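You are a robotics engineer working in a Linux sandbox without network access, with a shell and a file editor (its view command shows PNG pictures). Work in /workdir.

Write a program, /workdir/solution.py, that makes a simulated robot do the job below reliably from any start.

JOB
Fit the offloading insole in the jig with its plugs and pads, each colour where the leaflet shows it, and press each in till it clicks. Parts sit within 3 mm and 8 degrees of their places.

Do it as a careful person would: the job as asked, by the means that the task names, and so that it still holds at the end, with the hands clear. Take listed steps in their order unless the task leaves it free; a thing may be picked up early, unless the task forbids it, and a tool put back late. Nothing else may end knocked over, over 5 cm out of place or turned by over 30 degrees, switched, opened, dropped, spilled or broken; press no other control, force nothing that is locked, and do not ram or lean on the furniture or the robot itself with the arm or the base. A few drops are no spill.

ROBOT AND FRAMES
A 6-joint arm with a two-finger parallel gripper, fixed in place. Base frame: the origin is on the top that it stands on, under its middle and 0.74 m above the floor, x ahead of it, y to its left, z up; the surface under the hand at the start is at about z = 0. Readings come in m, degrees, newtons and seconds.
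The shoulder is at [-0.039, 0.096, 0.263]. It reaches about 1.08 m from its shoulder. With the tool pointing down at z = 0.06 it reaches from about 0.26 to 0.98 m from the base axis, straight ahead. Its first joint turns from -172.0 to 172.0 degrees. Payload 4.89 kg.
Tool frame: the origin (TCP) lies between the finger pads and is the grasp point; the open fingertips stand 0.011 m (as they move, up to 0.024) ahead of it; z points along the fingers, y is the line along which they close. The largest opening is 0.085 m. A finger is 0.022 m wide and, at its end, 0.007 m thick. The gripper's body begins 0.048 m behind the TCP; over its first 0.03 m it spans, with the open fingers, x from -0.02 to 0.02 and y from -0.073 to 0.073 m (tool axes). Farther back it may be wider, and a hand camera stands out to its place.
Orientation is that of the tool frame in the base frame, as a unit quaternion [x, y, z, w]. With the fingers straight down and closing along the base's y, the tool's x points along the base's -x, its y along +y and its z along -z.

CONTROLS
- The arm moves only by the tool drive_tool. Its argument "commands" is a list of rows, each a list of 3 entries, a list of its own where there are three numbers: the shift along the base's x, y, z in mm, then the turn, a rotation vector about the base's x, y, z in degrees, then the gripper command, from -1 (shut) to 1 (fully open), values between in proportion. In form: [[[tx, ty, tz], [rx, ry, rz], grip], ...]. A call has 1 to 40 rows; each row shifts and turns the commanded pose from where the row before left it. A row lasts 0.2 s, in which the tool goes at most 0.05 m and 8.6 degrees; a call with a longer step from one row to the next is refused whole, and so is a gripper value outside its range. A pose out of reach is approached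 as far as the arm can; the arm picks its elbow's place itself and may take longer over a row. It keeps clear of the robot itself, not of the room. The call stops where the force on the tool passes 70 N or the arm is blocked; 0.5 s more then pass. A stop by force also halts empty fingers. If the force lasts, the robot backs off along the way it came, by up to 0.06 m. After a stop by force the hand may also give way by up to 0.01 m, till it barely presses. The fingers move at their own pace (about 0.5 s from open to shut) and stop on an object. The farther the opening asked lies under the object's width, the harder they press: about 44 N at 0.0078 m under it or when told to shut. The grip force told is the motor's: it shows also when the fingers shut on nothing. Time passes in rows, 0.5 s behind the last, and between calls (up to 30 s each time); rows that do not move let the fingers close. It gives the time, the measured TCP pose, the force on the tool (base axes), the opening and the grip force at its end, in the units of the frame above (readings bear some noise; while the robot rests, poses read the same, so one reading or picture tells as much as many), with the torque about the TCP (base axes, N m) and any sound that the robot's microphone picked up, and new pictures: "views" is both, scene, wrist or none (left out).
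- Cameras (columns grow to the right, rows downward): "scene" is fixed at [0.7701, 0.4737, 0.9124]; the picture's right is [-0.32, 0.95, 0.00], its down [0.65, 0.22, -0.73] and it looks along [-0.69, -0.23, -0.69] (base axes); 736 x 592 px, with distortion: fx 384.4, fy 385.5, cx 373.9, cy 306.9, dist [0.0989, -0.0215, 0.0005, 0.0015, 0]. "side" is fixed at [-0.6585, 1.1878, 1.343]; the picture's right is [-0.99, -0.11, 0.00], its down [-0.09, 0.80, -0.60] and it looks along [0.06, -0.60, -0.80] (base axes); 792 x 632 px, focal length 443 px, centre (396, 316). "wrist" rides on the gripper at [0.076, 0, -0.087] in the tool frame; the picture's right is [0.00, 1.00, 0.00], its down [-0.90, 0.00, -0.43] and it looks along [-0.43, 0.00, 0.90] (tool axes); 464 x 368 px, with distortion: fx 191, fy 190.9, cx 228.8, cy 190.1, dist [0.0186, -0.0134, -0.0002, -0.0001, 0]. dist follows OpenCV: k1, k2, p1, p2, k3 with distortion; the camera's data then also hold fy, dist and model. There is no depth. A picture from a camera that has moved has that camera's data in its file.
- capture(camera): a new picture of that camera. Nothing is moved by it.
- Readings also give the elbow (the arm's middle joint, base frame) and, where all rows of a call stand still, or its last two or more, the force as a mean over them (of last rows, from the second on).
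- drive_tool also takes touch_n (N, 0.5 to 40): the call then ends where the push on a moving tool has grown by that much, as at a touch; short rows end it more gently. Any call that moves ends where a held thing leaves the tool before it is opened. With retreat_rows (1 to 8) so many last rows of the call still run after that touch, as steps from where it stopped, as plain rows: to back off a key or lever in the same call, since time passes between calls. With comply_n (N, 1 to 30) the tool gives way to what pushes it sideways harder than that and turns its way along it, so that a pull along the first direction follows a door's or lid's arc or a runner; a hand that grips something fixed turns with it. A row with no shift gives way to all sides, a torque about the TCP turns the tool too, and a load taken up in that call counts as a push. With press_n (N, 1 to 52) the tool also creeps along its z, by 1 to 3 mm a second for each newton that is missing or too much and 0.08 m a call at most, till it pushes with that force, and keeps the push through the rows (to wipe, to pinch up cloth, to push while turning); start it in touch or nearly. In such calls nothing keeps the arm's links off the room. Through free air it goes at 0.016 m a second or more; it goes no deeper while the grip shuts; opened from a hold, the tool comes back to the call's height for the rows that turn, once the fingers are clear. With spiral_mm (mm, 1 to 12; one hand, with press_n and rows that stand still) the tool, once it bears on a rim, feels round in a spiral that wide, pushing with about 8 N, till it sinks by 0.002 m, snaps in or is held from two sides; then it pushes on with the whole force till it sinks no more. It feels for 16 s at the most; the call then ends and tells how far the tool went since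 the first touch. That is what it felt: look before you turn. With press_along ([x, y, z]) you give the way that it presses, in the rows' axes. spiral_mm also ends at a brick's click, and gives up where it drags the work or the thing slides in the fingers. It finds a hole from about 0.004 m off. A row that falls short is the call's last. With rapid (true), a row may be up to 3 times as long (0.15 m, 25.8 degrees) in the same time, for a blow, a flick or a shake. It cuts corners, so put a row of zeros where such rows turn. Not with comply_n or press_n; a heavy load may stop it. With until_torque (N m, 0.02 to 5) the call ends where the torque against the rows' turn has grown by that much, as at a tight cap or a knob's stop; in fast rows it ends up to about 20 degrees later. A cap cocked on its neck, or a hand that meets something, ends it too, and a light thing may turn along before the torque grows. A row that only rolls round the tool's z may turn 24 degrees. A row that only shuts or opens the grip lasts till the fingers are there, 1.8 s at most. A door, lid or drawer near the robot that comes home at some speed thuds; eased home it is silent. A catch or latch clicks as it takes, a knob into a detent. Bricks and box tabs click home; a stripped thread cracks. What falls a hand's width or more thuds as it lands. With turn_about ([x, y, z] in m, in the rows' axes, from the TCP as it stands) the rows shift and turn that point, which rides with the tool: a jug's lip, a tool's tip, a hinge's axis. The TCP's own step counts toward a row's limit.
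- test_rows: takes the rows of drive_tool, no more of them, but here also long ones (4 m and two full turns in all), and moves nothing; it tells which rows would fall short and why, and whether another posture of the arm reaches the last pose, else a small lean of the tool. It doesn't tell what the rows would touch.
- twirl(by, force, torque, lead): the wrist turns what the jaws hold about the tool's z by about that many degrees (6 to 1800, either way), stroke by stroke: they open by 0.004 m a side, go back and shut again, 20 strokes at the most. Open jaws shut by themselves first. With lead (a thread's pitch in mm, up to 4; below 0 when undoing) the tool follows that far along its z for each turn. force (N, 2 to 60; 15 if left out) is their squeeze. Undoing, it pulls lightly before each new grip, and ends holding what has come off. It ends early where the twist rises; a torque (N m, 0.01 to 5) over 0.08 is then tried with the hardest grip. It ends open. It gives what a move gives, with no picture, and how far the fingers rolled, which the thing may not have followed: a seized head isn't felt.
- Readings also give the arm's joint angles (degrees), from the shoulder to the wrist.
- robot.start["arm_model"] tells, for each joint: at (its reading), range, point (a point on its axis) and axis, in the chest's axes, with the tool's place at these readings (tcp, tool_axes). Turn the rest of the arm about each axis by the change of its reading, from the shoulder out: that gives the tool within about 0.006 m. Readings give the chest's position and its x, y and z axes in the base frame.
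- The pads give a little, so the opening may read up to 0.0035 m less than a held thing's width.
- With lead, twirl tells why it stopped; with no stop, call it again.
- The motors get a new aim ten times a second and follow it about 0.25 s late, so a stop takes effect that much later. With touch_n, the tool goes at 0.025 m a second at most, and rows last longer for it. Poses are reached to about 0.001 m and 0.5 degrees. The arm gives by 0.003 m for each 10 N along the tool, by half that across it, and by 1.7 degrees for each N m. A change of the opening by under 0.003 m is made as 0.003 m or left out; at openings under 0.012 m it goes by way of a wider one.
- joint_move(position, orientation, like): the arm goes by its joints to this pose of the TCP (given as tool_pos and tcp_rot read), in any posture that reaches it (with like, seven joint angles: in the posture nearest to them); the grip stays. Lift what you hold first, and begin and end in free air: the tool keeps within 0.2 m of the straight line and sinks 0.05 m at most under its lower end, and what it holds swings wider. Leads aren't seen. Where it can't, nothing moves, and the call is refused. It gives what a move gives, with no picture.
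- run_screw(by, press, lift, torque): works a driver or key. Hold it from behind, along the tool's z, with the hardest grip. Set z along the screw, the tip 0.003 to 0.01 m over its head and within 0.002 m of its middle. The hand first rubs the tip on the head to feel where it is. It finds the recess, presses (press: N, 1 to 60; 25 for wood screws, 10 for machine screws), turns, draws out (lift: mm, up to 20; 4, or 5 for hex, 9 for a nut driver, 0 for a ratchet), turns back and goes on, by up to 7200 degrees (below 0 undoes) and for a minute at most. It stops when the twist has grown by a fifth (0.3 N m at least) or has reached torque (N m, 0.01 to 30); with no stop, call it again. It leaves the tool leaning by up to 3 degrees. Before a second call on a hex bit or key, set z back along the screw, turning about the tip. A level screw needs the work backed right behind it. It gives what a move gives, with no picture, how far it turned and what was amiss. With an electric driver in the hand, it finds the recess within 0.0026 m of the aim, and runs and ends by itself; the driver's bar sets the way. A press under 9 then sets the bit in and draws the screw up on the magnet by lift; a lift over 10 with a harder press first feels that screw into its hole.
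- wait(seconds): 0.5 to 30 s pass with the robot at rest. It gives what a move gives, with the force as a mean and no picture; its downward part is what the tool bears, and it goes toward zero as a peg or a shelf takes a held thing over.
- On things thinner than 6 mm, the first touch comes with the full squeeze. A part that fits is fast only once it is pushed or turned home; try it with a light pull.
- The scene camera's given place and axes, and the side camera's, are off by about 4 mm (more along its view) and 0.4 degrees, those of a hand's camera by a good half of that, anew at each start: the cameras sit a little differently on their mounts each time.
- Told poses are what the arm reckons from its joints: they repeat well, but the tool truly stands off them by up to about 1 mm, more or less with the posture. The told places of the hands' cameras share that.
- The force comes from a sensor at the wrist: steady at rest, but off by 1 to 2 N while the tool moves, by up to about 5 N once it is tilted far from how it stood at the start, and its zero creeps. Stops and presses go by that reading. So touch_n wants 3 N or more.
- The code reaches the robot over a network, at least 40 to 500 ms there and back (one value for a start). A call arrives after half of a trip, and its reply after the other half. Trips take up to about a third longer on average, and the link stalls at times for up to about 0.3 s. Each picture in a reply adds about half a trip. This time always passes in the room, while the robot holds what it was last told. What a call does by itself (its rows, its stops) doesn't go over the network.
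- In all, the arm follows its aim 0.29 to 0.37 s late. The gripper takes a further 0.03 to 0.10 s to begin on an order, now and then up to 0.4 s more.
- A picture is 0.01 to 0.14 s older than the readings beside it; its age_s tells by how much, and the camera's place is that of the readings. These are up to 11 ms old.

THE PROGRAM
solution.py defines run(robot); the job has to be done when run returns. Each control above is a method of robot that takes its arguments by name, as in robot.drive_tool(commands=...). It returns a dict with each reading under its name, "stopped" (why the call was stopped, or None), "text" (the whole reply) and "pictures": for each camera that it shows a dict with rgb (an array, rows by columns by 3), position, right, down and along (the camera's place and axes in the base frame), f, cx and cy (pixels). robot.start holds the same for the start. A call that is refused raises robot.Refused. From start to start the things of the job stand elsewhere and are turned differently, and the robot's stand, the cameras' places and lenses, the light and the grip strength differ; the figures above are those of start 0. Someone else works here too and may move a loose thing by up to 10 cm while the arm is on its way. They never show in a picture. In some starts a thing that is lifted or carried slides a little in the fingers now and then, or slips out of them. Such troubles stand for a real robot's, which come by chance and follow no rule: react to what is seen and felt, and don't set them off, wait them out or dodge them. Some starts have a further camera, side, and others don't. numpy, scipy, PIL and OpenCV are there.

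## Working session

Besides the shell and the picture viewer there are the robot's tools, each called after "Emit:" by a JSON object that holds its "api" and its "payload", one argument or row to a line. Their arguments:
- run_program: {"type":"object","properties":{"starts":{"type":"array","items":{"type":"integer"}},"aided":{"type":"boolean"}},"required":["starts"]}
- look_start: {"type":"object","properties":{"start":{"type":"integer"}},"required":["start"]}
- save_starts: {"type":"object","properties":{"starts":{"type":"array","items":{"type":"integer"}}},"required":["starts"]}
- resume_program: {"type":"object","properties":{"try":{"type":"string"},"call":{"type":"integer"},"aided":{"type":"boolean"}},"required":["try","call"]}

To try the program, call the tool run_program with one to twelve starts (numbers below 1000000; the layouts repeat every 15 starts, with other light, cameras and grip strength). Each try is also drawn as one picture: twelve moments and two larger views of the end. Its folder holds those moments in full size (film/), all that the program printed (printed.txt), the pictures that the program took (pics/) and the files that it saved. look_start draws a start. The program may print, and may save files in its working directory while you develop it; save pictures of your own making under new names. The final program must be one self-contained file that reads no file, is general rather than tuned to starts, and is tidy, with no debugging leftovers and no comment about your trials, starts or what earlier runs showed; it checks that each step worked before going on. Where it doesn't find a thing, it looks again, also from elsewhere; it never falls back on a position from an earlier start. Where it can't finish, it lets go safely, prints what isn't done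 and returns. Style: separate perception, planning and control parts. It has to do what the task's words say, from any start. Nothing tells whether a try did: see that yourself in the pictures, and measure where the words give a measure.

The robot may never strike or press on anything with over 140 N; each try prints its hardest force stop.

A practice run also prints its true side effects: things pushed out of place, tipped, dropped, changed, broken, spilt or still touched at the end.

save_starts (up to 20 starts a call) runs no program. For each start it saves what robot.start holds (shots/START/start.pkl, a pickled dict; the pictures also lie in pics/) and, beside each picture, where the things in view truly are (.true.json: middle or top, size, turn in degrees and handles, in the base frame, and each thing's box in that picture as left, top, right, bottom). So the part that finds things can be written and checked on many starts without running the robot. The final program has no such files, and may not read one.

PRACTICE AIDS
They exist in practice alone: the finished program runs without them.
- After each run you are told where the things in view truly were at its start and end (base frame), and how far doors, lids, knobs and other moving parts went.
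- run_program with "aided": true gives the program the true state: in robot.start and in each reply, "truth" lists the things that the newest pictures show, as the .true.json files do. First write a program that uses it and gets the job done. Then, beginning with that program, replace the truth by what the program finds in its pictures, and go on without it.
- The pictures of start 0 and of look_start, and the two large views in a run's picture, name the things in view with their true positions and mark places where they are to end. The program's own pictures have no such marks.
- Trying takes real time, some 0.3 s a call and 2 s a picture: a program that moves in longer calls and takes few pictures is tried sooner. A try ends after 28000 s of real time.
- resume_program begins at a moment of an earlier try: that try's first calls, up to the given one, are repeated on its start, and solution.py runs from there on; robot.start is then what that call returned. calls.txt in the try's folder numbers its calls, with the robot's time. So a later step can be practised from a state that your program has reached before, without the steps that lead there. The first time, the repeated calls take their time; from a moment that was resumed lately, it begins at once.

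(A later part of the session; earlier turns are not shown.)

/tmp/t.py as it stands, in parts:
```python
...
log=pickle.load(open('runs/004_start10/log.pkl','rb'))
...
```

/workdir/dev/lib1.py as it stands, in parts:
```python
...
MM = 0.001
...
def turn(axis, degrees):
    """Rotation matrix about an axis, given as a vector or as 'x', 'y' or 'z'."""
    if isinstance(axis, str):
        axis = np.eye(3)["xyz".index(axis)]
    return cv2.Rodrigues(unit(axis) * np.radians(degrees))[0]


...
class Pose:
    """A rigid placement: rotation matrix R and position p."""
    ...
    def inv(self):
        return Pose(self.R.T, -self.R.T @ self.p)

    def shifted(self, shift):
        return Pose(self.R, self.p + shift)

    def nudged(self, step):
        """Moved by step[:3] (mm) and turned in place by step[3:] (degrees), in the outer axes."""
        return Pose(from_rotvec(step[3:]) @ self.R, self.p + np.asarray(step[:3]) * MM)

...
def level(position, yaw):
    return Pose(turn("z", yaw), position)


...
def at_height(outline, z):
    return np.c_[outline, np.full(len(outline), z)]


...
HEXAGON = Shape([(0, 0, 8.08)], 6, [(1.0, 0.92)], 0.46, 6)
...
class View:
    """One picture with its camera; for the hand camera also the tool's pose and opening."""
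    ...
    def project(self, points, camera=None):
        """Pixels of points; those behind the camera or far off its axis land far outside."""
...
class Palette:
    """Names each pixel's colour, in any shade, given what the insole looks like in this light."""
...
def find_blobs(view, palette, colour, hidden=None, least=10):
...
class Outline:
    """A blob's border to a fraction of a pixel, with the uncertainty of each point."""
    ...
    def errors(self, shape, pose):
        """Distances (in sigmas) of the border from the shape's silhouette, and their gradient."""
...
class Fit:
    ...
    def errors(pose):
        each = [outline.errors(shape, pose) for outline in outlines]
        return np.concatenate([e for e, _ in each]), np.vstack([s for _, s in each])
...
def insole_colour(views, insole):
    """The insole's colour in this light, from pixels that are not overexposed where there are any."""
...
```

```bash
cd /workdir && cat dev/kin.py dev/e3.py; cat dev/show.py; ls dev runs runs/006_start14
```

```text
MAX_OPENING=0.085
MOUNT = Pose(np.array([[0, 1, 0], [-0.9026, 0, -0.4305], [-0.4305, 0, 0.9026]]).T, [0.0758, -0.0006, -0.0856])

def box_distance(points, low, high):
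    out = np.maximum(np.asarray(low) - points, points - np.asarray(high))
    return np.linalg.norm(np.maximum(out, 0), axis=-1) + np.minimum(out.max(axis=-1), 0)


def segment_distance(points, a, b):
    a, b = np.asarray(a, float), np.asarray(b, float)
    t = np.clip((points - a) @ (b - a) / ((b - a) @ (b - a)), 0, 1)
    return np.linalg.norm(points - a - t[:, None] * (b - a), axis=-1)


class Kinematics:
    """The arm in its elbow-up posture, with the link lengths taken from the robot's own model."""

    def __init__(self, start):
        model = start["arm_model"]
        point, axis = np.array(model["point"]), np.array(model["axis"])
        tcp, tool_z = np.array(model["tcp"]), np.array(model["tool_axes"])[2]
        self.origin = point[0] + start["chest position"]
        self.limits = np.array(model["range"])[[0, 1, 3, 4, 5, 6]]
        across = lambda v: np.linalg.norm(np.cross(v, axis[1]))
        self.upper_arm = across(point[3] - point[1])
        self.forearm = across(point[4] - point[3])
        self.hand = (tcp - point[5]) @ tool_z
        self.wrist = (point[5] - tcp) @ axis[5]
        self.offset = (point[5] - point[0]) @ axis[1]

    def solve(self, tool):
        """Joint angles and the link corners for a tool pose, or None if it is out of reach."""
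        z = tool.R[:, 2]
        hub = tool.p - self.hand * z - self.origin
        radius = np.hypot(hub[0], hub[1])
        if radius < self.offset + 0.02:
            return None
        pan = np.arctan2(hub[1], hub[0]) - np.arcsin(self.offset / radius)
        out, side = np.array([np.cos(pan), np.sin(pan), 0]), np.array([-np.sin(pan), np.cos(pan), 0])
        back = unit(np.cross(side, z))
        knuckle = hub + self.wrist * back
        r, h = knuckle @ out, knuckle[2]
        bend = (r * r + h * h - self.upper_arm ** 2 - self.forearm ** 2) / (2 * self.upper_arm * self.forearm)
        if abs(bend) > 1:
            return None
        bend = np.arccos(bend)
        lift = np.arctan2(r, h) - np.arctan2(self.forearm * np.sin(bend), self.upper_arm + self.forearm * np.cos(bend))
        pitch = lift + bend - np.arctan2(back[2], -back @ out)
        roll = np.arctan2(tool.R[:, 0] @ np.cross(z, back), tool.R[:, 0] @ back)
        angles = np.degrees([pan, lift, bend, pitch, np.arccos(z @ side), roll])
        elbow = self.upper_arm * (np.sin(lift) * out + np.cos(lift) * UP)
        shoulder = self.offset * side
        corners = np.array([shoulder, shoulder + elbow, elbow, knuckle - shoulder, knuckle, hub]) + self.origin
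        return angles, corners

def chain(a,b,n,r):
    return np.c_[np.linspace(a,b,n),np.full(n,r)]

HAND_BALLS=np.array([[0,0,-0.21,0.045],[0,0,-0.17,0.043],[0,0,-0.135,0.042],[0,0,-0.10,0.042],[0,0.045,-0.07,0.028],[0,-0.045,-0.07,0.028],
   [0,0.05,-0.035,0.02],[0,-0.05,-0.035,0.02],[0.082,0,-0.1,0.027],[0.055,0,-0.125,0.025]])

class Room:
    def __init__(s,kin,leaflet): s.kin=kin; s.leaflet=leaflet
    def clearance(s,tool):
        sol=s.kin.solve(tool)
        if sol is None: return -1
        q,c=sol
        m=np.minimum(q-s.kin.limits[:,0],s.kin.limits[:,1]-q).min()
        if m<7: return -0.5
        hand=np.c_[tool(HAND_BALLS[:,:3]),HAND_BALLS[:,3]]
        wrist=np.vstack([chain(c[3],c[4],4,0.055),chain(c[4],c[5],3,0.055),hand])
        arm=np.vstack([chain(c[0],c[1],8,0.06),chain(c[2],c[3],9,0.045)])
        al=np.vstack([arm,wrist]); P,r=al[:,:3],al[:,3]
        d=[(box_distance(P,[-.125,-.217,.068],[.152,.127,.1])-r).min(),(segment_distance(P,[-.085,-.17,.1],[-.085,-.17,1.1])-0.03-r).min(),(P[:,2]-r).min()-0.015]
        L=s.leaflet.inv()(P)
        slope=(L[:,1]+0.0965)*-0.808+L[:,2]*0.589
        d.append((np.maximum(box_distance(L,[-.21,-.0965,0],[.21,.12,.265]),slope)-r).min())
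        P,r=wrist[:,:3],wrist[:,3]; o=s.kin.origin
        d.append((segment_distance(P,o-[0,0,.16],o+[0,0,.02])-0.065-r).min())
        d.append((segment_distance(P,o,c[0])-0.065-r).min())
        d.append((segment_distance(P,c[0],c[1])-0.05-r).min())
        d.append((segment_distance(hand[2:,:3],c[2],c[3])-0.045-hand[2:,3]).min())
        s.d=d
        return min(d)
    def coords(s,t):
        v=t.p-s.kin.origin; b=np.degrees(np.arctan2(v[1],v[0]))
        lean=shortest_turn(-UP,t.R[:,2]); yaw=Pose(lean.T@t.R@FINGERS_DOWN).yaw
        sol=s.kin.solve(t); q=sol[0] if sol else [b,0,0,0,0,wrap(b-yaw)]
        want=q[0]-q[5]
        return np.r_[b,np.hypot(v[0],v[1]),t.p[2],want+wrap(yaw-want)-b,(turn('z',-b)@rotvec(lean))[:2]]
    def pose(s,c):
        Z=turn('z',c[0])
        return Pose(Z@from_rotvec([c[4],c[5],0])@hand_down(c[3]),Z@[c[1],0,c[2]]+[*s.kin.origin[:2],0])
    def leg(s,a,b):
        d=b-a
        n=int(np.ceil(max(np.linalg.norm([np.radians(d[0])*max(a[1],b[1]),d[1],d[2]])/0.04,(abs(d[0]+d[3])+np.hypot(d[4],d[5])+abs(d[0])*0.3)/7.5,1e-3)))
        return [s.pose(a+d*k/n) for k in range(1,n+1)]
    def route(s,t0,t1,floor=0.07):
        a,b=s.coords(t0),s.coords(t1)
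        need=min(0.015,s.clearance(t0)-0.002,s.clearance(t1)-0.002)
        for h,r in [(floor,None),(floor,.33),(.14,None),(.14,.33),(.14,.45),(.22,None),(.22,.33),(.34,None),(.34,.4)]:
            a1,b1=a.copy(),b.copy(); a1[2]=max(a[2],h); b1[2]=max(b[2],h)
            w=[a,a1,b1,b]
            if r:
                a2,b2=a1.copy(),b1.copy(); a2[1]=b2[1]=r; w=[a,a1,a2,b2,b1,b]
            path=[p for u,v in zip(w,w[1:]) if np.abs(u-v).max()>1e-6 for p in s.leg(u,v)]
            if all(s.clearance(p)>need for p in path): return path
        return None
import pickle
class Dev:
    def __init__(s,robot,leaflet):
        s.r=robot; s.last=robot.start; s.g=1.0; s.log=[]; s.kin=Kinematics(robot.start); s.room=Room(s.kin,leaflet)
    @property
    def tool(s): return Pose(Rotation.from_quat(s.last['tcp_rot']).as_matrix(),s.last['tool_pos'])
    def follow(s,path,**kw):
        rows=[];a=s.tool
        for b in path:
            d=b.step_from(a); rows.append([d[:3].tolist(),d[3:].tolist(),s.g]); a=b
        while rows:
            s.last=s.r.drive_tool(commands=rows[:40],**kw); rows=rows[40:]
            if s.last['stopped']: print('STOP',s.last['stopped']); break
    def go(s,t,floor=0.07):
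        if s.room.clearance(t)<0.005: return False
        p=s.room.route(s.tool,t,floor)
        if p is None: print('no route'); return False
        s.follow(p); return True
    def line(s,t,step=40,**kw):
        a=s.tool; d=t.step_from(a); n=int(np.ceil(max(np.linalg.norm(d[:3])/step,np.linalg.norm(d[3:])/8,1e-3)))
        s.follow([a.nudged(d*k/n) for k in range(1,n+1)],**kw)
    def rows(s,rows,**kw):
        s.last=s.r.drive_tool(commands=[[list(map(float,r[:3])),list(map(float,r[3:6])) or [0,0,0],s.g] for r in rows],**kw); return s.last
    def grip(s,w):
        s.g=float(np.clip(w/MAX_OPENING*2-1,-1,1)); return s.rows([[0,0,0]])
    def snap(s,tag=''):
        r=s.r.capture(camera='wrist'); pic=r['pictures']['wrist']; t=s.tool
        s.log.append(dict(tag=tag,pic=pic,p=t.p,R=t.R,truth=r.get('truth'),w=s.last['gripper_width'],q=s.last['joint angles']))
        return r
    def save(s): pickle.dump(s.log,open('log.pkl','wb'))
def run(robot):
    np.set_printoptions(precision=2,suppress=True,linewidth=200)
    T0={t['name']:t for t in robot.start['truth']}
    a=Dev(robot,level([0.668,-0.09,0],-135))
    fix=[Pose()]
    def look(tag=''):
        r=a.snap(tag); v=View(r['pictures']['wrist']); v.tool=v.told@MOUNT.inv(); v.opening=a.last['gripper_width']; v.camera=v.told@fix[0]; v.truth=r['truth']; return v
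    def aim(pt,yaw,tilt,dist,off,minz=0.05):
        R=hand_down(yaw)@turn('y',-tilt)
        d=R@MOUNT.R@[0,-np.sin(np.radians(off)),np.cos(np.radians(off))]
        t=Pose(R,np.array(pt)-d*dist-R@MOUNT.p); t.p[2]=max(t.p[2],minz); ok=a.go(t)
        if not ok: print('NOGO',pt,yaw)
    def say(tag,r): print(tag,np.array(r['tool_pos'])/MM,r['force'],r['gripper_width'],r['finger_force'],(r['stopped'] or '')[:70],[l for l in r['text'].split('\n') if 'sound' in l or 'click' in l or 'heard' in l],r['time'])
    I=level([.46,.148,.023],-135); V=[];F=[]
    for yaw,dist in[(-45,.2),(-45,.14),(45,.15),(135,.14)]:
        aim(I.p,yaw,0,dist,15); v=look('insole'); f,q=fit_insole(v,I,[5,5,5,1,1,2],hidden=v.hand_mask(),reaches=(8,5,2.5,1.5)); V.append(v);F.append(f)
    fix[0],I=calibrate(V,F,I); print((MOUNT@fix[0]).step_from(MOUNT),I.p/MM,I.yaw)
    for v in V: v.camera=v.told@fix[0]
    pal=Palette(insole_colour(V,I))
    print('fine')
    v0=None
    for s in([0,0,0],[.2,0,0],[.2,0,0],[.2,0,0],[.5,0,0],[-.5,0,0],[0,.3,0],[0,1,0]):
        a.rows([s]); v=look(); f,q=fit_insole(v,I,[3,3,3,.01,.01,.01],hidden=v.hand_mask()); true=v.camera.p-(f.pose.p-I.p)
        if v0 is None: v0=(v.told.p,true)
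        print(s,(v.told.p-v0[0])/MM,(true-v0[1])/MM)
    for name,col,near,sock in[('firm plug','blue',[.61,.341],3),('medium plug','yellow',[.818,.464],2)]:
        sh=HEXAGON; aim([*near,.01],40,0,.2,15); v=look()
        t=min([t for t in v.truth if t['name']==name],key=lambda t:np.linalg.norm(np.array(t['centre'][:2])-near)); c=np.array(t['centre']); O=[]
        for d in([0.076,0],[0.02,0.06],[0.02,-.06]):
            a.go(Pose(hand_down(40),c*[1,1,0]+turn('z',40)@[*d,.045]),.04); v=look(col)
            O.append(Outline(min(find_blobs(v,pal,col),key=lambda b:np.linalg.norm(b.pixel-v.project(c)))))
        for yaw in (40,100):
          aim(c,yaw,25,.06,25,0.035); look('close')
        f=min([fit_shape(sh,O,level(c-[0,0,.005],y),belief([20,20,20,1,1,30]),30) for y in(0,30)],key=lambda f:f.misfit); P=level(f.pose.p,f.pose.yaw)
        print(name,t['centre'],t['yaw'],P.p/MM,P.yaw,f.misfit)
        yaw=40+wrap(P.yaw-40,60); G=Pose(hand_down(yaw),P.p+[0,0,.004+.0238])
        a.g=.026/.085*2-1; a.go(G.shifted([0,0,.02]),.05); a.line(G); say('at',a.last)
        say('grip',a.grip(0.011)); v=look('grip'); hold=v.tool.inv()@P
        a.rows([[0,0,25]]); say('lift',a.last)
        sockt=SOCKETS[sock].mouth(I); hold=min([hold@e for e in sh.equivalents()],key=lambda h:abs(wrap(Pose((sockt@h.inv()).R@FINGERS_DOWN).yaw-40)))
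        a.go(sockt.shifted([0,0,.004])@hold.inv(),.06)
        for k in range(2):
            v=look('hover'); f,q=fit_insole(v,I,[3,3,3,.1,.1,.1],hidden=v.hand_mask()|v.fill([(v.tool@hold)(sh.points)],4))
            o=Outline(min(find_blobs(v,pal,col),key=lambda b:np.linalg.norm(b.pixel-v.project((v.tool@hold).p))))
            g=fit_shape(sh,[o],v.tool@hold,belief([2,2,.2,1,1,2])); print('hand',g.pose.step_from(v.tool@hold),g.misfit,(v.tool.inv()@g.pose).p/MM,'insole',f.pose.step_from(I),q)
            d=SOCKETS[sock].mouth(f.pose).step_from(g.pose); print('to go',d)
            if k==0: a.rows([[d[0],d[1],0]])
        z0=a.tool.p[2]/MM+d[2]
        r=a.rows([[d[0],d[1],0]]+[[0,0,(d[2]-3.3)/8]]*8,touch_n=4); say('down',r); print('depth',z0-r['tool_pos'][2]/MM); look('in')
        say('open',a.grip(0.02)); a.rows([[0,0,15]]); v=look('rel'); print([t for t in v.truth if t['name']==name and t['centre'][0]<.55])
        a.grip(0); a.rows([[0,0,-5]])
        r=a.rows([[0,0,-1]]*20,touch_n=4); say('touch',r)
        for k in range(8):
            r=a.rows([[0,0,-1.5]]); say('press',r)
            if abs(r['force'][2])>42: break
        a.rows([[0,0,30]]); a.grip(.085); v=look('done'); print([t for t in v.truth if t['name']==name and t['centre'][0]<.55])
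    a.go(Pose(hand_down(20),[.42,.2,.15]))
    q=a.last['joint angles']; print(q)
    for yaw in(20,110):
        try:
            r=robot.joint_move(position=[.42,.2,.15],orientation=Rotation.from_matrix(hand_down(yaw)).as_quat().tolist(),like=[q[0],q[1]+15,0,q[3]-15,q[4]-180,-90,wrap(q[0]-yaw+180)]); print(r['text']); break
        except robot.Refused as e: print('refused',e)
    a.save()
import pickle,sys,cv2,numpy as np
def show(log,idx,out,scale=2,cols=2,crop=None):
    ims=[]
    for i in idx:
        im=log[i]['pic']['rgb'][...,::-1]
        if crop: im=im[crop[1]:crop[3],crop[0]:crop[2]]
        if log[i]['tag']=='leaf': im=im[::-1,::-1]
        im=cv2.resize(im,None,fx=scale,fy=scale,interpolation=cv2.INTER_CUBIC)
        cv2.putText(im,f"{i} {log[i]['tag']}",(3,14),0,0.5,(0,0,255),1)
        ims.append(im)
    while len(ims)%cols: ims.append(ims[0]*0)
    cv2.imwrite(out,np.vstack([np.hstack(ims[i:i+cols]) for i in range(0,len(ims),cols)]))
if __name__=='__main__':
    log=pickle.load(open(sys.argv[1]+'/log.pkl','rb'))
    show(log,eval(sys.argv[2]),'pics/v.png',*[eval(a) for a in sys.argv[3:]])
dev:
base.py
cam.py
colstat.py
crops.py
e1.py
e2.py
e3.py
edge.npy
fing.py
fit_edge.py
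fit_insole.py
fit_parts.py
holes.npy
kin.py
kin2.py
labtest.py
lib0.py
lib1.py
setedge.py
show.py

runs:
002_start1
003_start0
004_start10
006_start14

runs/006_start14:
calls.txt
film
film.png
log.pkl
pics
printed.txt
solution.py
```

```bash
cd /workdir && python -c "
import pickle
L=pickle.load(open('runs/006_start14/log.pkl','rb'))
print([(i,l['tag']) for i,l in enumerate(L)])
" && cat runs/006_start14/calls.txt | cut -c1-200 | sed -n 40,75p
```

```text
[(0, 'insole'), (1, 'insole'), (2, 'insole'), (3, 'insole'), (4, ''), (5, ''), (6, ''), (7, ''), (8, ''), (9, ''), (10, ''), (11, ''), (12, ''), (13, 'blue'), (14, 'blue'), (15, 'blue'), (16, 'close'), (17, 'close'), (18, 'grip'), (19, 'hover'), (20, 'hover'), (21, 'in'), (22, 'rel'), (23, 'done'), (24, ''), (25, 'yellow'), (26, 'yellow'), (27, 'yellow'), (28, 'close'), (29, 'close'), (30, 'grip'), (31, 'hover'), (32, 'hover'), (33, 'in'), (34, 'rel'), (35, 'done')]
40 49.8 s capture
41 51.0 s drive_tool
42 54.0 s drive_tool
43 54.3 s capture
44 55.6 s drive_tool
45 56.0 s capture
46 58.5 s drive_tool
47 58.8 s capture
48 60.3 s drive_tool
49 61.4 s drive_tool
50 61.7 s capture
51 63.2 s drive_tool
52 64.3 s drive_tool
53 68.0 s drive_tool
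54 69.1 s drive_tool
55 70.2 s drive_tool
56 71.3 s drive_tool
57 72.5 s drive_tool
58 73.6 s drive_tool
59 74.8 s drive_tool
60 75.9 s drive_tool
61 77.0 s drive_tool
62 78.1 s drive_tool
63 79.9 s drive_tool
64 80.2 s capture
65 80.6 s capture
66 81.0 s capture
67 85.5 s drive_tool
68 85.8 s capture
69 87.6 s drive_tool
70 88.0 s capture
71 90.2 s drive_tool
72 90.6 s capture
73 94.5 s drive_tool
74 94.8 s capture
75 98.5 s drive_tool
```

```bash
cd /workdir
python dev/show.py runs/006_start14 "[13,14,16,18,19,21,22,23]" 1.6 2
```

```text
(no output)
```

View /workdir/pics/v.png

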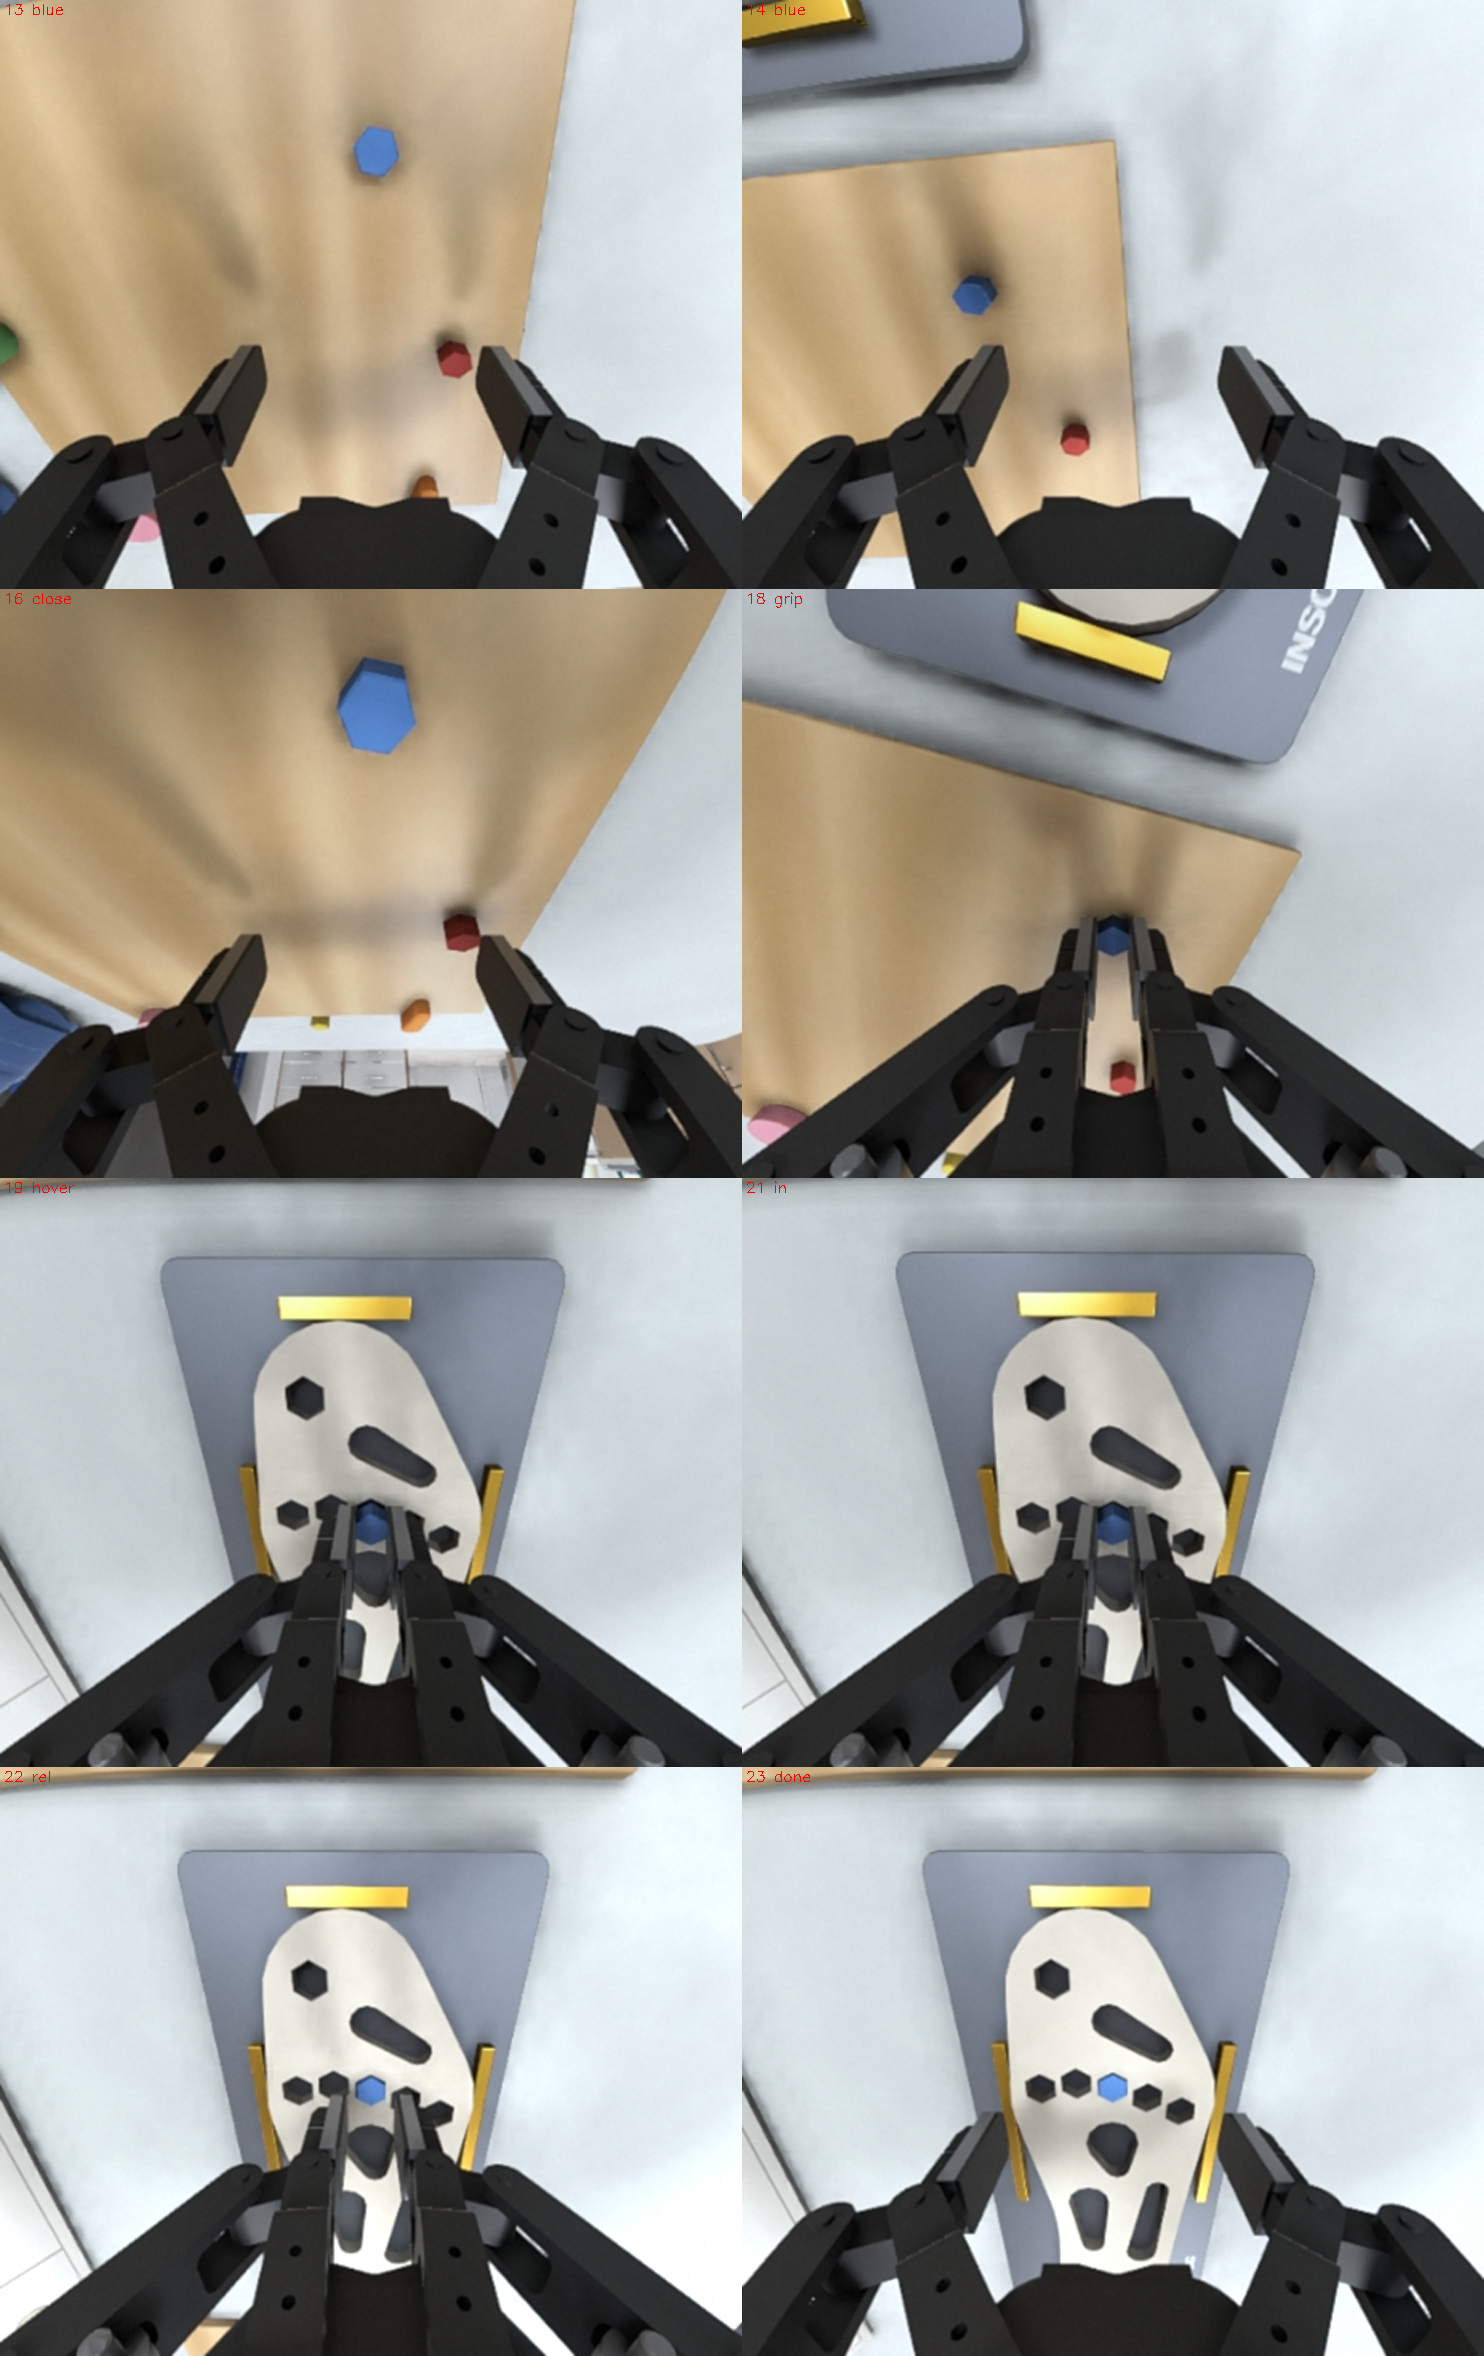

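```bash
cd /workdir && cat > dev/zoom.py <<'E'
import pickle,sys,cv2,numpy as np
log=pickle.load(open(sys.argv[1]+'/log.pkl','rb'))
items=eval(sys.argv[2]); r=int(sys.argv[3]); sc=int(sys.argv[4]); cols=int(sys.argv[5]); gam=float(sys.argv[6]) if len(sys.argv)>6 else 1
ims=[]
for i,x,y in items:
    im=log[i]['pic']['rgb'][...,::-1]
    im=cv2.getRectSubPix(np.ascontiguousarray(im),(2*r+1,2*r+1),(x,y))
    im=(255*(im/255.)**gam).astype(np.uint8)
    im=cv2.resize(im,None,fx=sc,fy=sc,interpolation=cv2.INTER_CUBIC)
    cv2.putText(im,f"{i} {log[i]['tag']}",(3,14),0,0.5,(0,0,255),1); ims.append(im)
while len(ims)%cols: ims.append(ims[0]*0)
cv2.imwrite('pics/v.png',np.vstack([np.hstack(ims[i:i+cols]) for i in range(0,len(ims),cols)]))
E
python dev/zoom.py runs/006_start14 "[(18,232,216),(19,232,216),(30,232,216),(31,232,216),(13,235,95),(16,236,73),(17,236,73),(25,235,95),(28,236,73),(29,236,73),(23,232,200),(35,232,200)]" 34 6 4 0.7
```

```text
(no output)
```

View /workdir/pics/v.png

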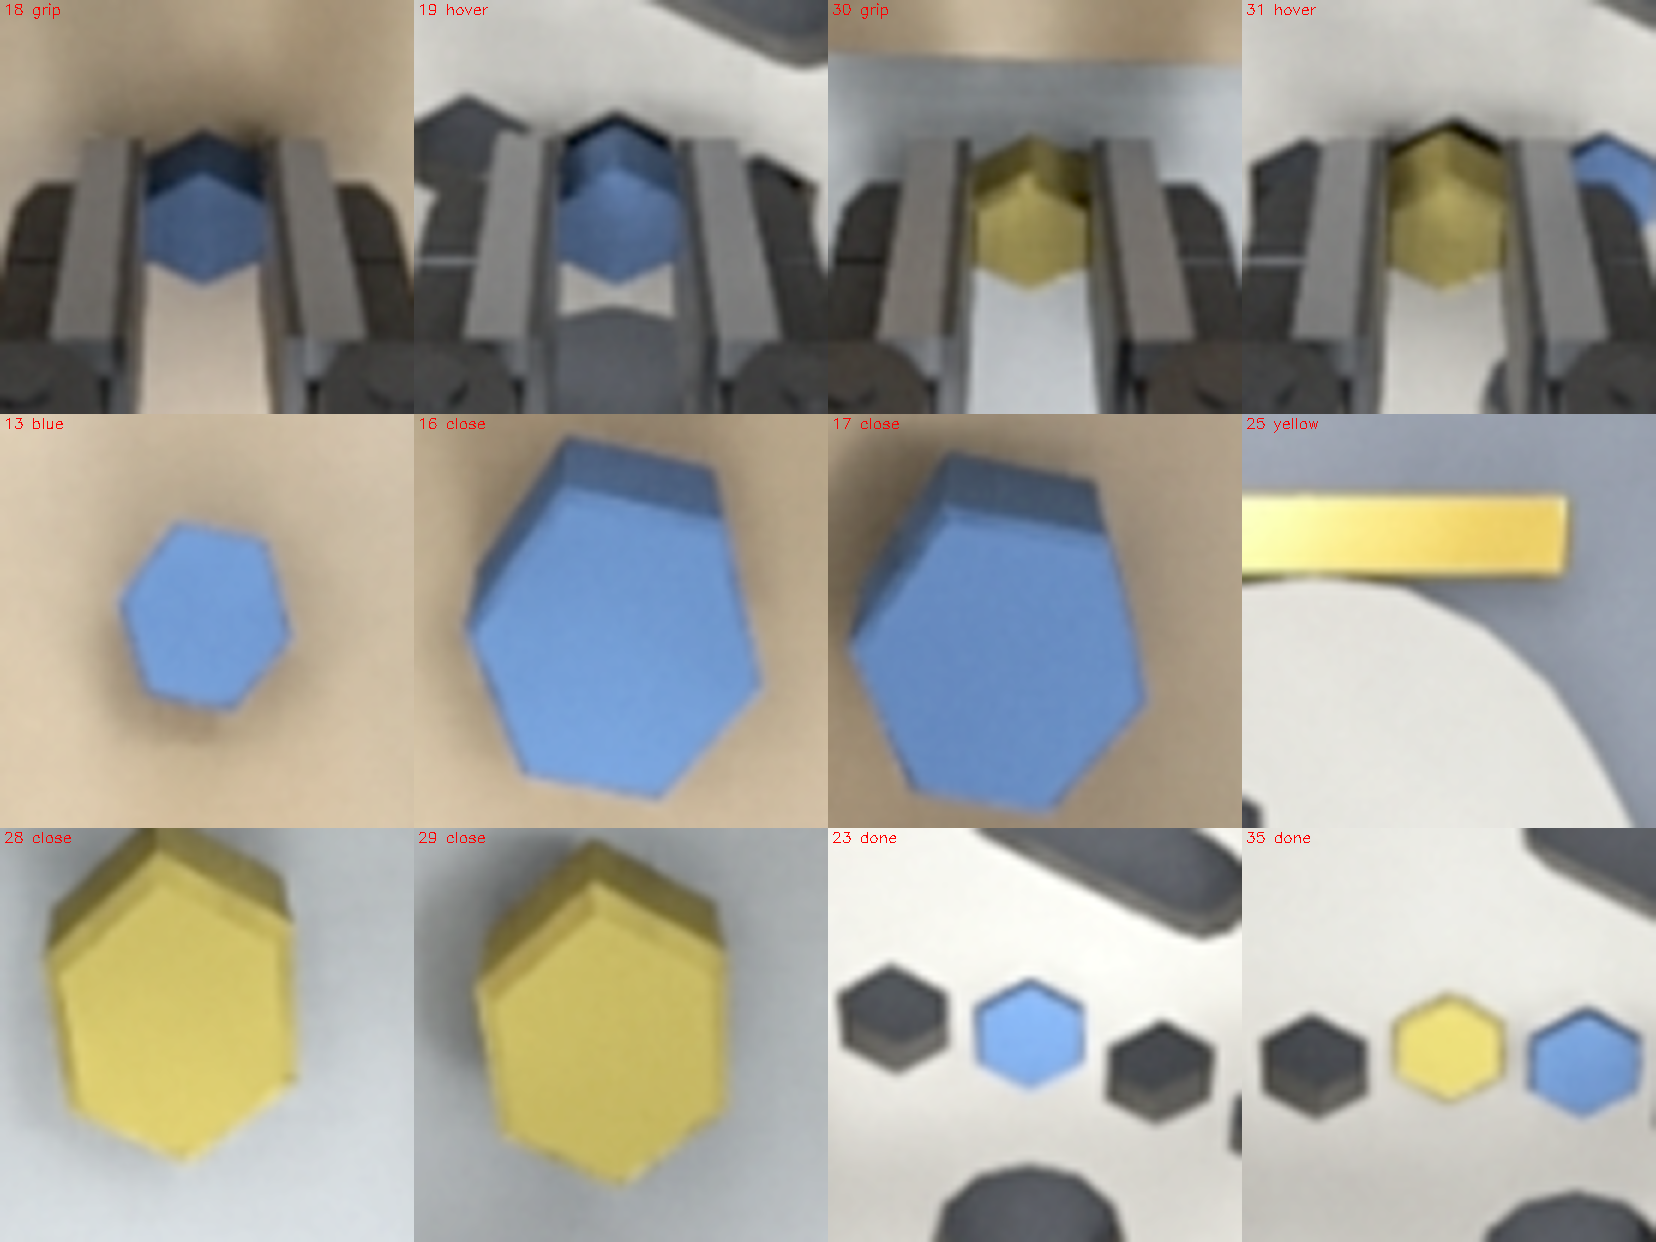

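```bash
cd /workdir && cat dev/fit_parts.py; python - <<'E'
import pickle
L=pickle.load(open('runs/006_start14/log.pkl','rb'))
for t in L[26]['truth']: print(t)
L=pickle.load(open('runs/004_start10/log.pkl','rb'))
print([(i,l['tag']) for i,l in enumerate(L)])
E
```

```text
from lib1 import *
import pickle,copy
from scipy.optimize import least_squares
np.set_printoptions(precision=2,suppress=True,linewidth=200)
MOUNT = Pose(Rotation.from_matrix(np.array([[0, 1, 0], [-0.9026, 0, -0.4305], [-0.4305, 0, 0.9026]]).T).as_matrix(), [0.0758, -0.0006, -0.0856])
log=pickle.load(open('runs/004_start10/log.pkl','rb')); pal=Palette([197,198,188])
FIX=MOUNT.inv()@MOUNT.nudged([.66,.96,-2.73,.05,-.02,.12])
ims=[]
for name,col,idx in[('soft plug','red',range(40,47)),('heel plug','pink',range(22,29)),('arch pad','green',range(13,20)),('toe bar','orange',range(31,38)),('forefoot dome','teal',range(48,54)),('side wedge','purple',range(53,59))]:
    sh=copy.copy(SHAPE_OF[col]); O=[]
    t=min([t for t in log[idx[-2]]['truth'] if t['name']==name],key=lambda t:np.linalg.norm(t['centre']-log[idx[-2]]['p']))
    for i in idx:
        v=View(log[i]['pic']); v.camera=v.told@FIX; uv=v.project(t['centre'])
        B=[b for b in find_blobs(v,pal,col) if np.linalg.norm(b.pixel-uv)<25 and b.pixel[1]<212]
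        if B: O.append(Outline(max(B,key=lambda b:b.area)))
    f=fit_shape(sh,O,level([*t['centre'][:2],.008],t['yaw']),belief([20,20,20,1,1,30]),30)
    print(name,len(O),f.pose.p/MM,f.pose.yaw,t['yaw'],f.misfit)
    best=None
    for nl in ([0,1] if sh.reversible else [1,2,3]):
        H=sh.height/MM
        x0=np.r_[np.zeros(6),1,10,np.array([[10+(H-10)*np.sin((k+1)/nl*np.pi/2),1-(0.6 if not sh.reversible else .05)*(k+1)/nl] for k in range(nl)]).ravel()]
        ns=len(x0); x0=np.r_[x0,np.zeros(3*len(O))]; base=[o.view.told@FIX for o in O]
        def res(x):
            sh.points=np.vstack([at_height(sh.outline*s*x[6],z*MM) for z,s in[(0,1),(x[7],1),*x[8:ns].reshape(-1,2)]])
            for k,o in enumerate(O): o.view.camera=base[k].shifted(x[ns+3*k:ns+3*k+3]*MM)
            e=np.concatenate([o.errors(sh,f.pose.nudged(x[:6]))[0] for o in O])
            return np.r_[np.sign(e)*np.sqrt(np.log1p((e/1.5)**2))*1.5,x[ns:]/.1,x[3:5]/.1]
        s=least_squares(res,x0,max_nfev=40,x_scale='jac'); print('  ',nl,round(s.cost/len(s.fun),3),s.x[:3],s.x[5].round(1),'scale',s.x[6].round(3),s.x[7:ns])
    res(s.x); r=[]
    for o in (O+O)[:6]:
        c=o.blob.pixel; h=np.ptp(o.points,axis=0).max()*.6+3; k=140/h
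        M=np.array([[k,0,140-k*c[0]],[0,k,100-k*c[1]]]); im=cv2.warpAffine(o.view.rgb,M,(280,200),flags=cv2.INTER_CUBIC).clip(0,255).astype(np.uint8)
        cv2.polylines(im,[cv2.convexHull((o.view.project(f.pose.nudged(s.x[:6])(sh.points))@M[:,:2].T+M[:,2]).round().astype(np.int32))],True,(255,255,255),1)
        for q in o.points@M[:,:2].T+M[:,2]: cv2.circle(im,tuple(q.round().astype(int).tolist()),1,(0,0,0),-1)
        r.append(im)
    ims.append(np.hstack(r))
cv2.imwrite('pics/v.png',np.vstack(ims)[...,::-1])
{'name': 'heel plug', 'centre': [0.875, 0.363, 0.013], 'size': [0.036, 0.036, 0.01], 'yaw': -30.0, 'tilt': 0, 'foot_top_z': [0.008, 0.019]}
{'name': 'arch pad', 'centre': [0.805, 0.248, 0.016], 'size': [0.057, 0.024, 0.017], 'yaw': 164.0, 'tilt': 0, 'foot_top_z': [0.008, 0.025]}
{'name': 'side wedge', 'centre': [0.291, -0.168, 0.014], 'size': [0.072, 0.023, 0.013], 'yaw': -89.0, 'tilt': 0, 'foot_top_z': [0.008, 0.021]}
{'name': 'forefoot dome', 'centre': [0.209, -0.2, 0.015], 'size': [0.038, 0.028, 0.015], 'yaw': -136.0, 'tilt': 0, 'foot_top_z': [0.008, 0.023]}
{'name': 'toe bar', 'centre': [0.741, 0.493, 0.014], 'size': [0.027, 0.038, 0.013], 'yaw': -29.0, 'tilt': 0, 'foot_top_z': [0.008, 0.021]}
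{'name': 'medium plug', 'centre': [0.818, 0.464, 0.005], 'size': [0.016, 0.014, 0.01], 'yaw': 167.0, 'tilt': 180, 'foot_top_z': [0.0, 0.011]}
{'name': 'firm plug', 'centre': [0.415, 0.102, 0.019], 'size': [0.016, 0.014, 0.01], 'yaw': -135.0, 'tilt': 0, 'foot_top_z': [0.014, 0.025]}
{'name': 'soft plug', 'centre': [0.652, 0.427, 0.013], 'size': [0.016, 0.014, 0.01], 'yaw': 176.0, 'tilt': 0, 'foot_top_z': [0.008, 0.019]}
{'name': 'insole left board', 'centre': [0.716, 0.348, 0.004], 'size': [0.268, 0.27, 0.008], 'yaw': -135.0, 'tilt': 0, 'foot_top_z': [0.0, 0.008]}
{'name': 'skin tape', 'centre': [0.779, 0.453, -0.263], 'size': [0.043, 0.043, 0.025], 'yaw': -135.0, 'tilt': 0, 'foot_top_z': [-0.276, -0.251]}
{'name': 'skin tape', 'centre': [0.721, 0.511, -0.263], 'size': [0.043, 0.043, 0.025], 'yaw': -135.0, 'tilt': 0, 'foot_top_z': [-0.276, -0.251]}
{'name': 'board', 'centre': [0.721, 0.453, -0.28], 'size': [0.155, 0.155, 0.008], 'yaw': -135.0, 'tilt': 0, 'foot_top_z': [-0.284, -0.276]}
{'name': 'blue shorts', 'centre': [0.996, 0.202, 0.032], 'corners': [[0.927, 0.081, 0.014], [1.105, 0.191, 0.072], [1.059, 0.299, 0.006], [0.903, 0.256, 0.009]], 'top_z': 0.105, 'own_corners': [[0.995, 0.144, 0.001], [1.066, 0.254, 0.002], [1.006, 0.264, 0.002], [0.903, 0.175, 0.001]], 'lies_open': 0.23, 'neck': [0.923, 0.28, 0.004]}
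{'name': 'ankle bone', 'centre': [0.826, 0.472, -0.369], 'size': [0.065, 0.043, 0.054], 'yaw': -135.0, 'tilt': 4, 'foot_top_z': [-0.399, -0.34]}
{'name': 'cuboid bone', 'centre': [0.77, 0.556, -0.377], 'size': [0.028, 0.024, 0.038], 'yaw': -135.0, 'tilt': 0, 'foot_top_z': [-0.396, -0.358]}
{'name': 'shin piece', 'centre': [0.888, 0.43, -0.357], 'size': [0.036, 0.056, 0.077], 'yaw': -135.0, 'tilt': 0, 'foot_top_z': [-0.396, -0.319]}
[(0, 'insole'), (1, 'insole'), (2, 'insole'), (3, 'insole'), (4, 'insole'), (5, 'insole'), (6, 'insole'), (7, 'insole'), (8, 'insole'), (9, 'insole'), (10, 'x'), (11, 'x'), (12, 'x'), (13, 'arch pad'), (14, 'arch pad'), (15, 'arch pad'), (16, 'arch pad'), (17, 'arch pad'), (18, 'arch pad'), (19, 'arch pad'), (20, 'x'), (21, 'x'), (22, 'heel plug'), (23, 'heel plug'), (24, 'heel plug'), (25, 'heel plug'), (26, 'heel plug'), (27, 'heel plug'), (28, 'heel plug'), (29, 'x'), (30, 'x'), (31, 'toe bar'), (32, 'toe bar'), (33, 'toe bar'), (34, 'toe bar'), (35, 'toe bar'), (36, 'toe bar'), (37, 'toe bar'), (38, 'x'), (39, 'x'), (40, 'soft plug'), (41, 'soft plug'), (42, 'soft plug'), (43, 'soft plug'), (44, 'soft plug'), (45, 'soft plug'), (46, 'soft plug'), (47, 'x'), (48, 'x'), (49, 'forefoot dome'), (50, 'forefoot dome'), (51, 'forefoot dome'), (52, 'forefoot dome'), (53, 'x'), (54, 'x'), (55, 'side wedge'), (56, 'side wedge'), (57, 'side wedge'), (58, 'side wedge'), (59, 'fingers'), (60, 'fingers'), (61, 'fingers'), (62, 'fingers'), (63, 'fingers'), (64, 'fingers'), (65, 'fingers')]
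```

```bash
cd /workdir && cat src/[012]*.py > dev/lib1.py && cat > dev/fit_hex.py <<'E'
from lib1 import *
import pickle,copy
np.set_printoptions(precision=2,suppress=True,linewidth=200)
MOUNT = Pose(Rotation.from_matrix(np.array([[0, 1, 0], [-0.9026, 0, -0.4305], [-0.4305, 0, 0.9026]]).T).as_matrix(), [0.0758, -0.0006, -0.0856])
log=pickle.load(open('runs/006_start14/log.pkl','rb'))
FIX=MOUNT.inv()@MOUNT.nudged([-1.45,-0.6,-3.49,0.28,-0.21,-0.12])
def view(i):
    v=View(log[i]['pic']); v.camera=v.told@FIX; return v
I=level([.46006,.14771,.02292],-134.944)
pal=Palette(insole_colour([view(i) for i in range(4)],I))
sets=[]
for col,c,idx,P in[('blue',[.609,.341,.013],range(13,18),level([.60919,.34091,.008],0)),('yellow',[.818,.464,.005],range(26,30),Pose(turn('z',-13)@turn('x',180),[.81804,.46374,.0105]))]:
    O=[]
    for i in idx:
        v=view(i); O.append(Outline(min(find_blobs(v,pal,col),key=lambda b:np.linalg.norm(b.pixel-v.project(c)))))
    sets.append((O,P))
sh=copy.copy(HEXAGON); base=[[o.view.camera for o in O] for O,P in sets]
unitoutline=sh.outline/8.08
def res(x):
    R,ci,ch,ti,th,H=x[:6]
    sh.points=np.vstack([at_height(unitoutline*r,z*MM) for z,r in[(0,R-ci),(ch,R),(H-th,R),(H,R-ti)]])
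    e=[];k=18
    for j,(O,P) in enumerate(sets):
        for o,b in zip(O,base[j]):
            o.view.camera=b.shifted(x[k:k+3]*MM); k+=3
            e.append(o.errors(sh,P.nudged(x[6+6*j:12+6*j]))[0])
    e=np.concatenate(e)
    return np.r_[np.sign(e)*np.sqrt(np.log1p((e/1.5)**2))*1.5,x[18:]/.1,x[9:11]/.1,x[15:17]/.1,(H-10.5)/.03,x[8]/.2,x[14]/.2]
for st in([8.08,1.3,1.5,.6,1,10.5],[8.08,1.3,2.5,.6,.6,10.5]):
    s=least_squares(res,np.r_[st,np.zeros(12+27)],max_nfev=60,x_scale='jac'); print(s.cost/len(s.fun),s.x[:6],s.x[6:12],s.x[12:18])
res(s.x); r=[]
for j,(O,P) in enumerate(sets):
  for o in O[-4:]:
    c=o.blob.pixel; h=np.ptp(o.points,axis=0).max()*.5+3; k=200/h
    M=np.array([[k,0,200-k*c[0]],[0,k,200-k*c[1]]]); im=cv2.warpAffine(o.view.rgb,M,(400,400),flags=cv2.INTER_CUBIC).clip(0,255).astype(np.uint8)
    px=(o.view.project(P.nudged(s.x[6+6*j:12+6*j])(sh.points))@M[:,:2].T+M[:,2]).round().astype(np.int32)
    cv2.polylines(im,[cv2.convexHull(px)],True,(255,255,255),1)
    for q in px: cv2.circle(im,tuple(q.tolist()),2,(255,0,0),-1)
    for q in o.points@M[:,:2].T+M[:,2]: cv2.circle(im,tuple(q.round().astype(int).tolist()),1,(0,0,0),-1)
    r.append(im)
cv2.imwrite('pics/v.png',np.vstack([np.hstack(r[:4]),np.hstack(r[4:])])[...,::-1])
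E
cd dev && cd .. && PYTHONPATH=dev python dev/fit_hex.py
```

```text
Traceback (most recent call last):
  File "/workdir/dev/fit_hex.py", line 1, in <module>
    from lib1 import *
  File "/workdir/dev/lib1.py", line 10, in <module>
    import cv2
ModuleNotFoundError: No module named 'cv2'
```

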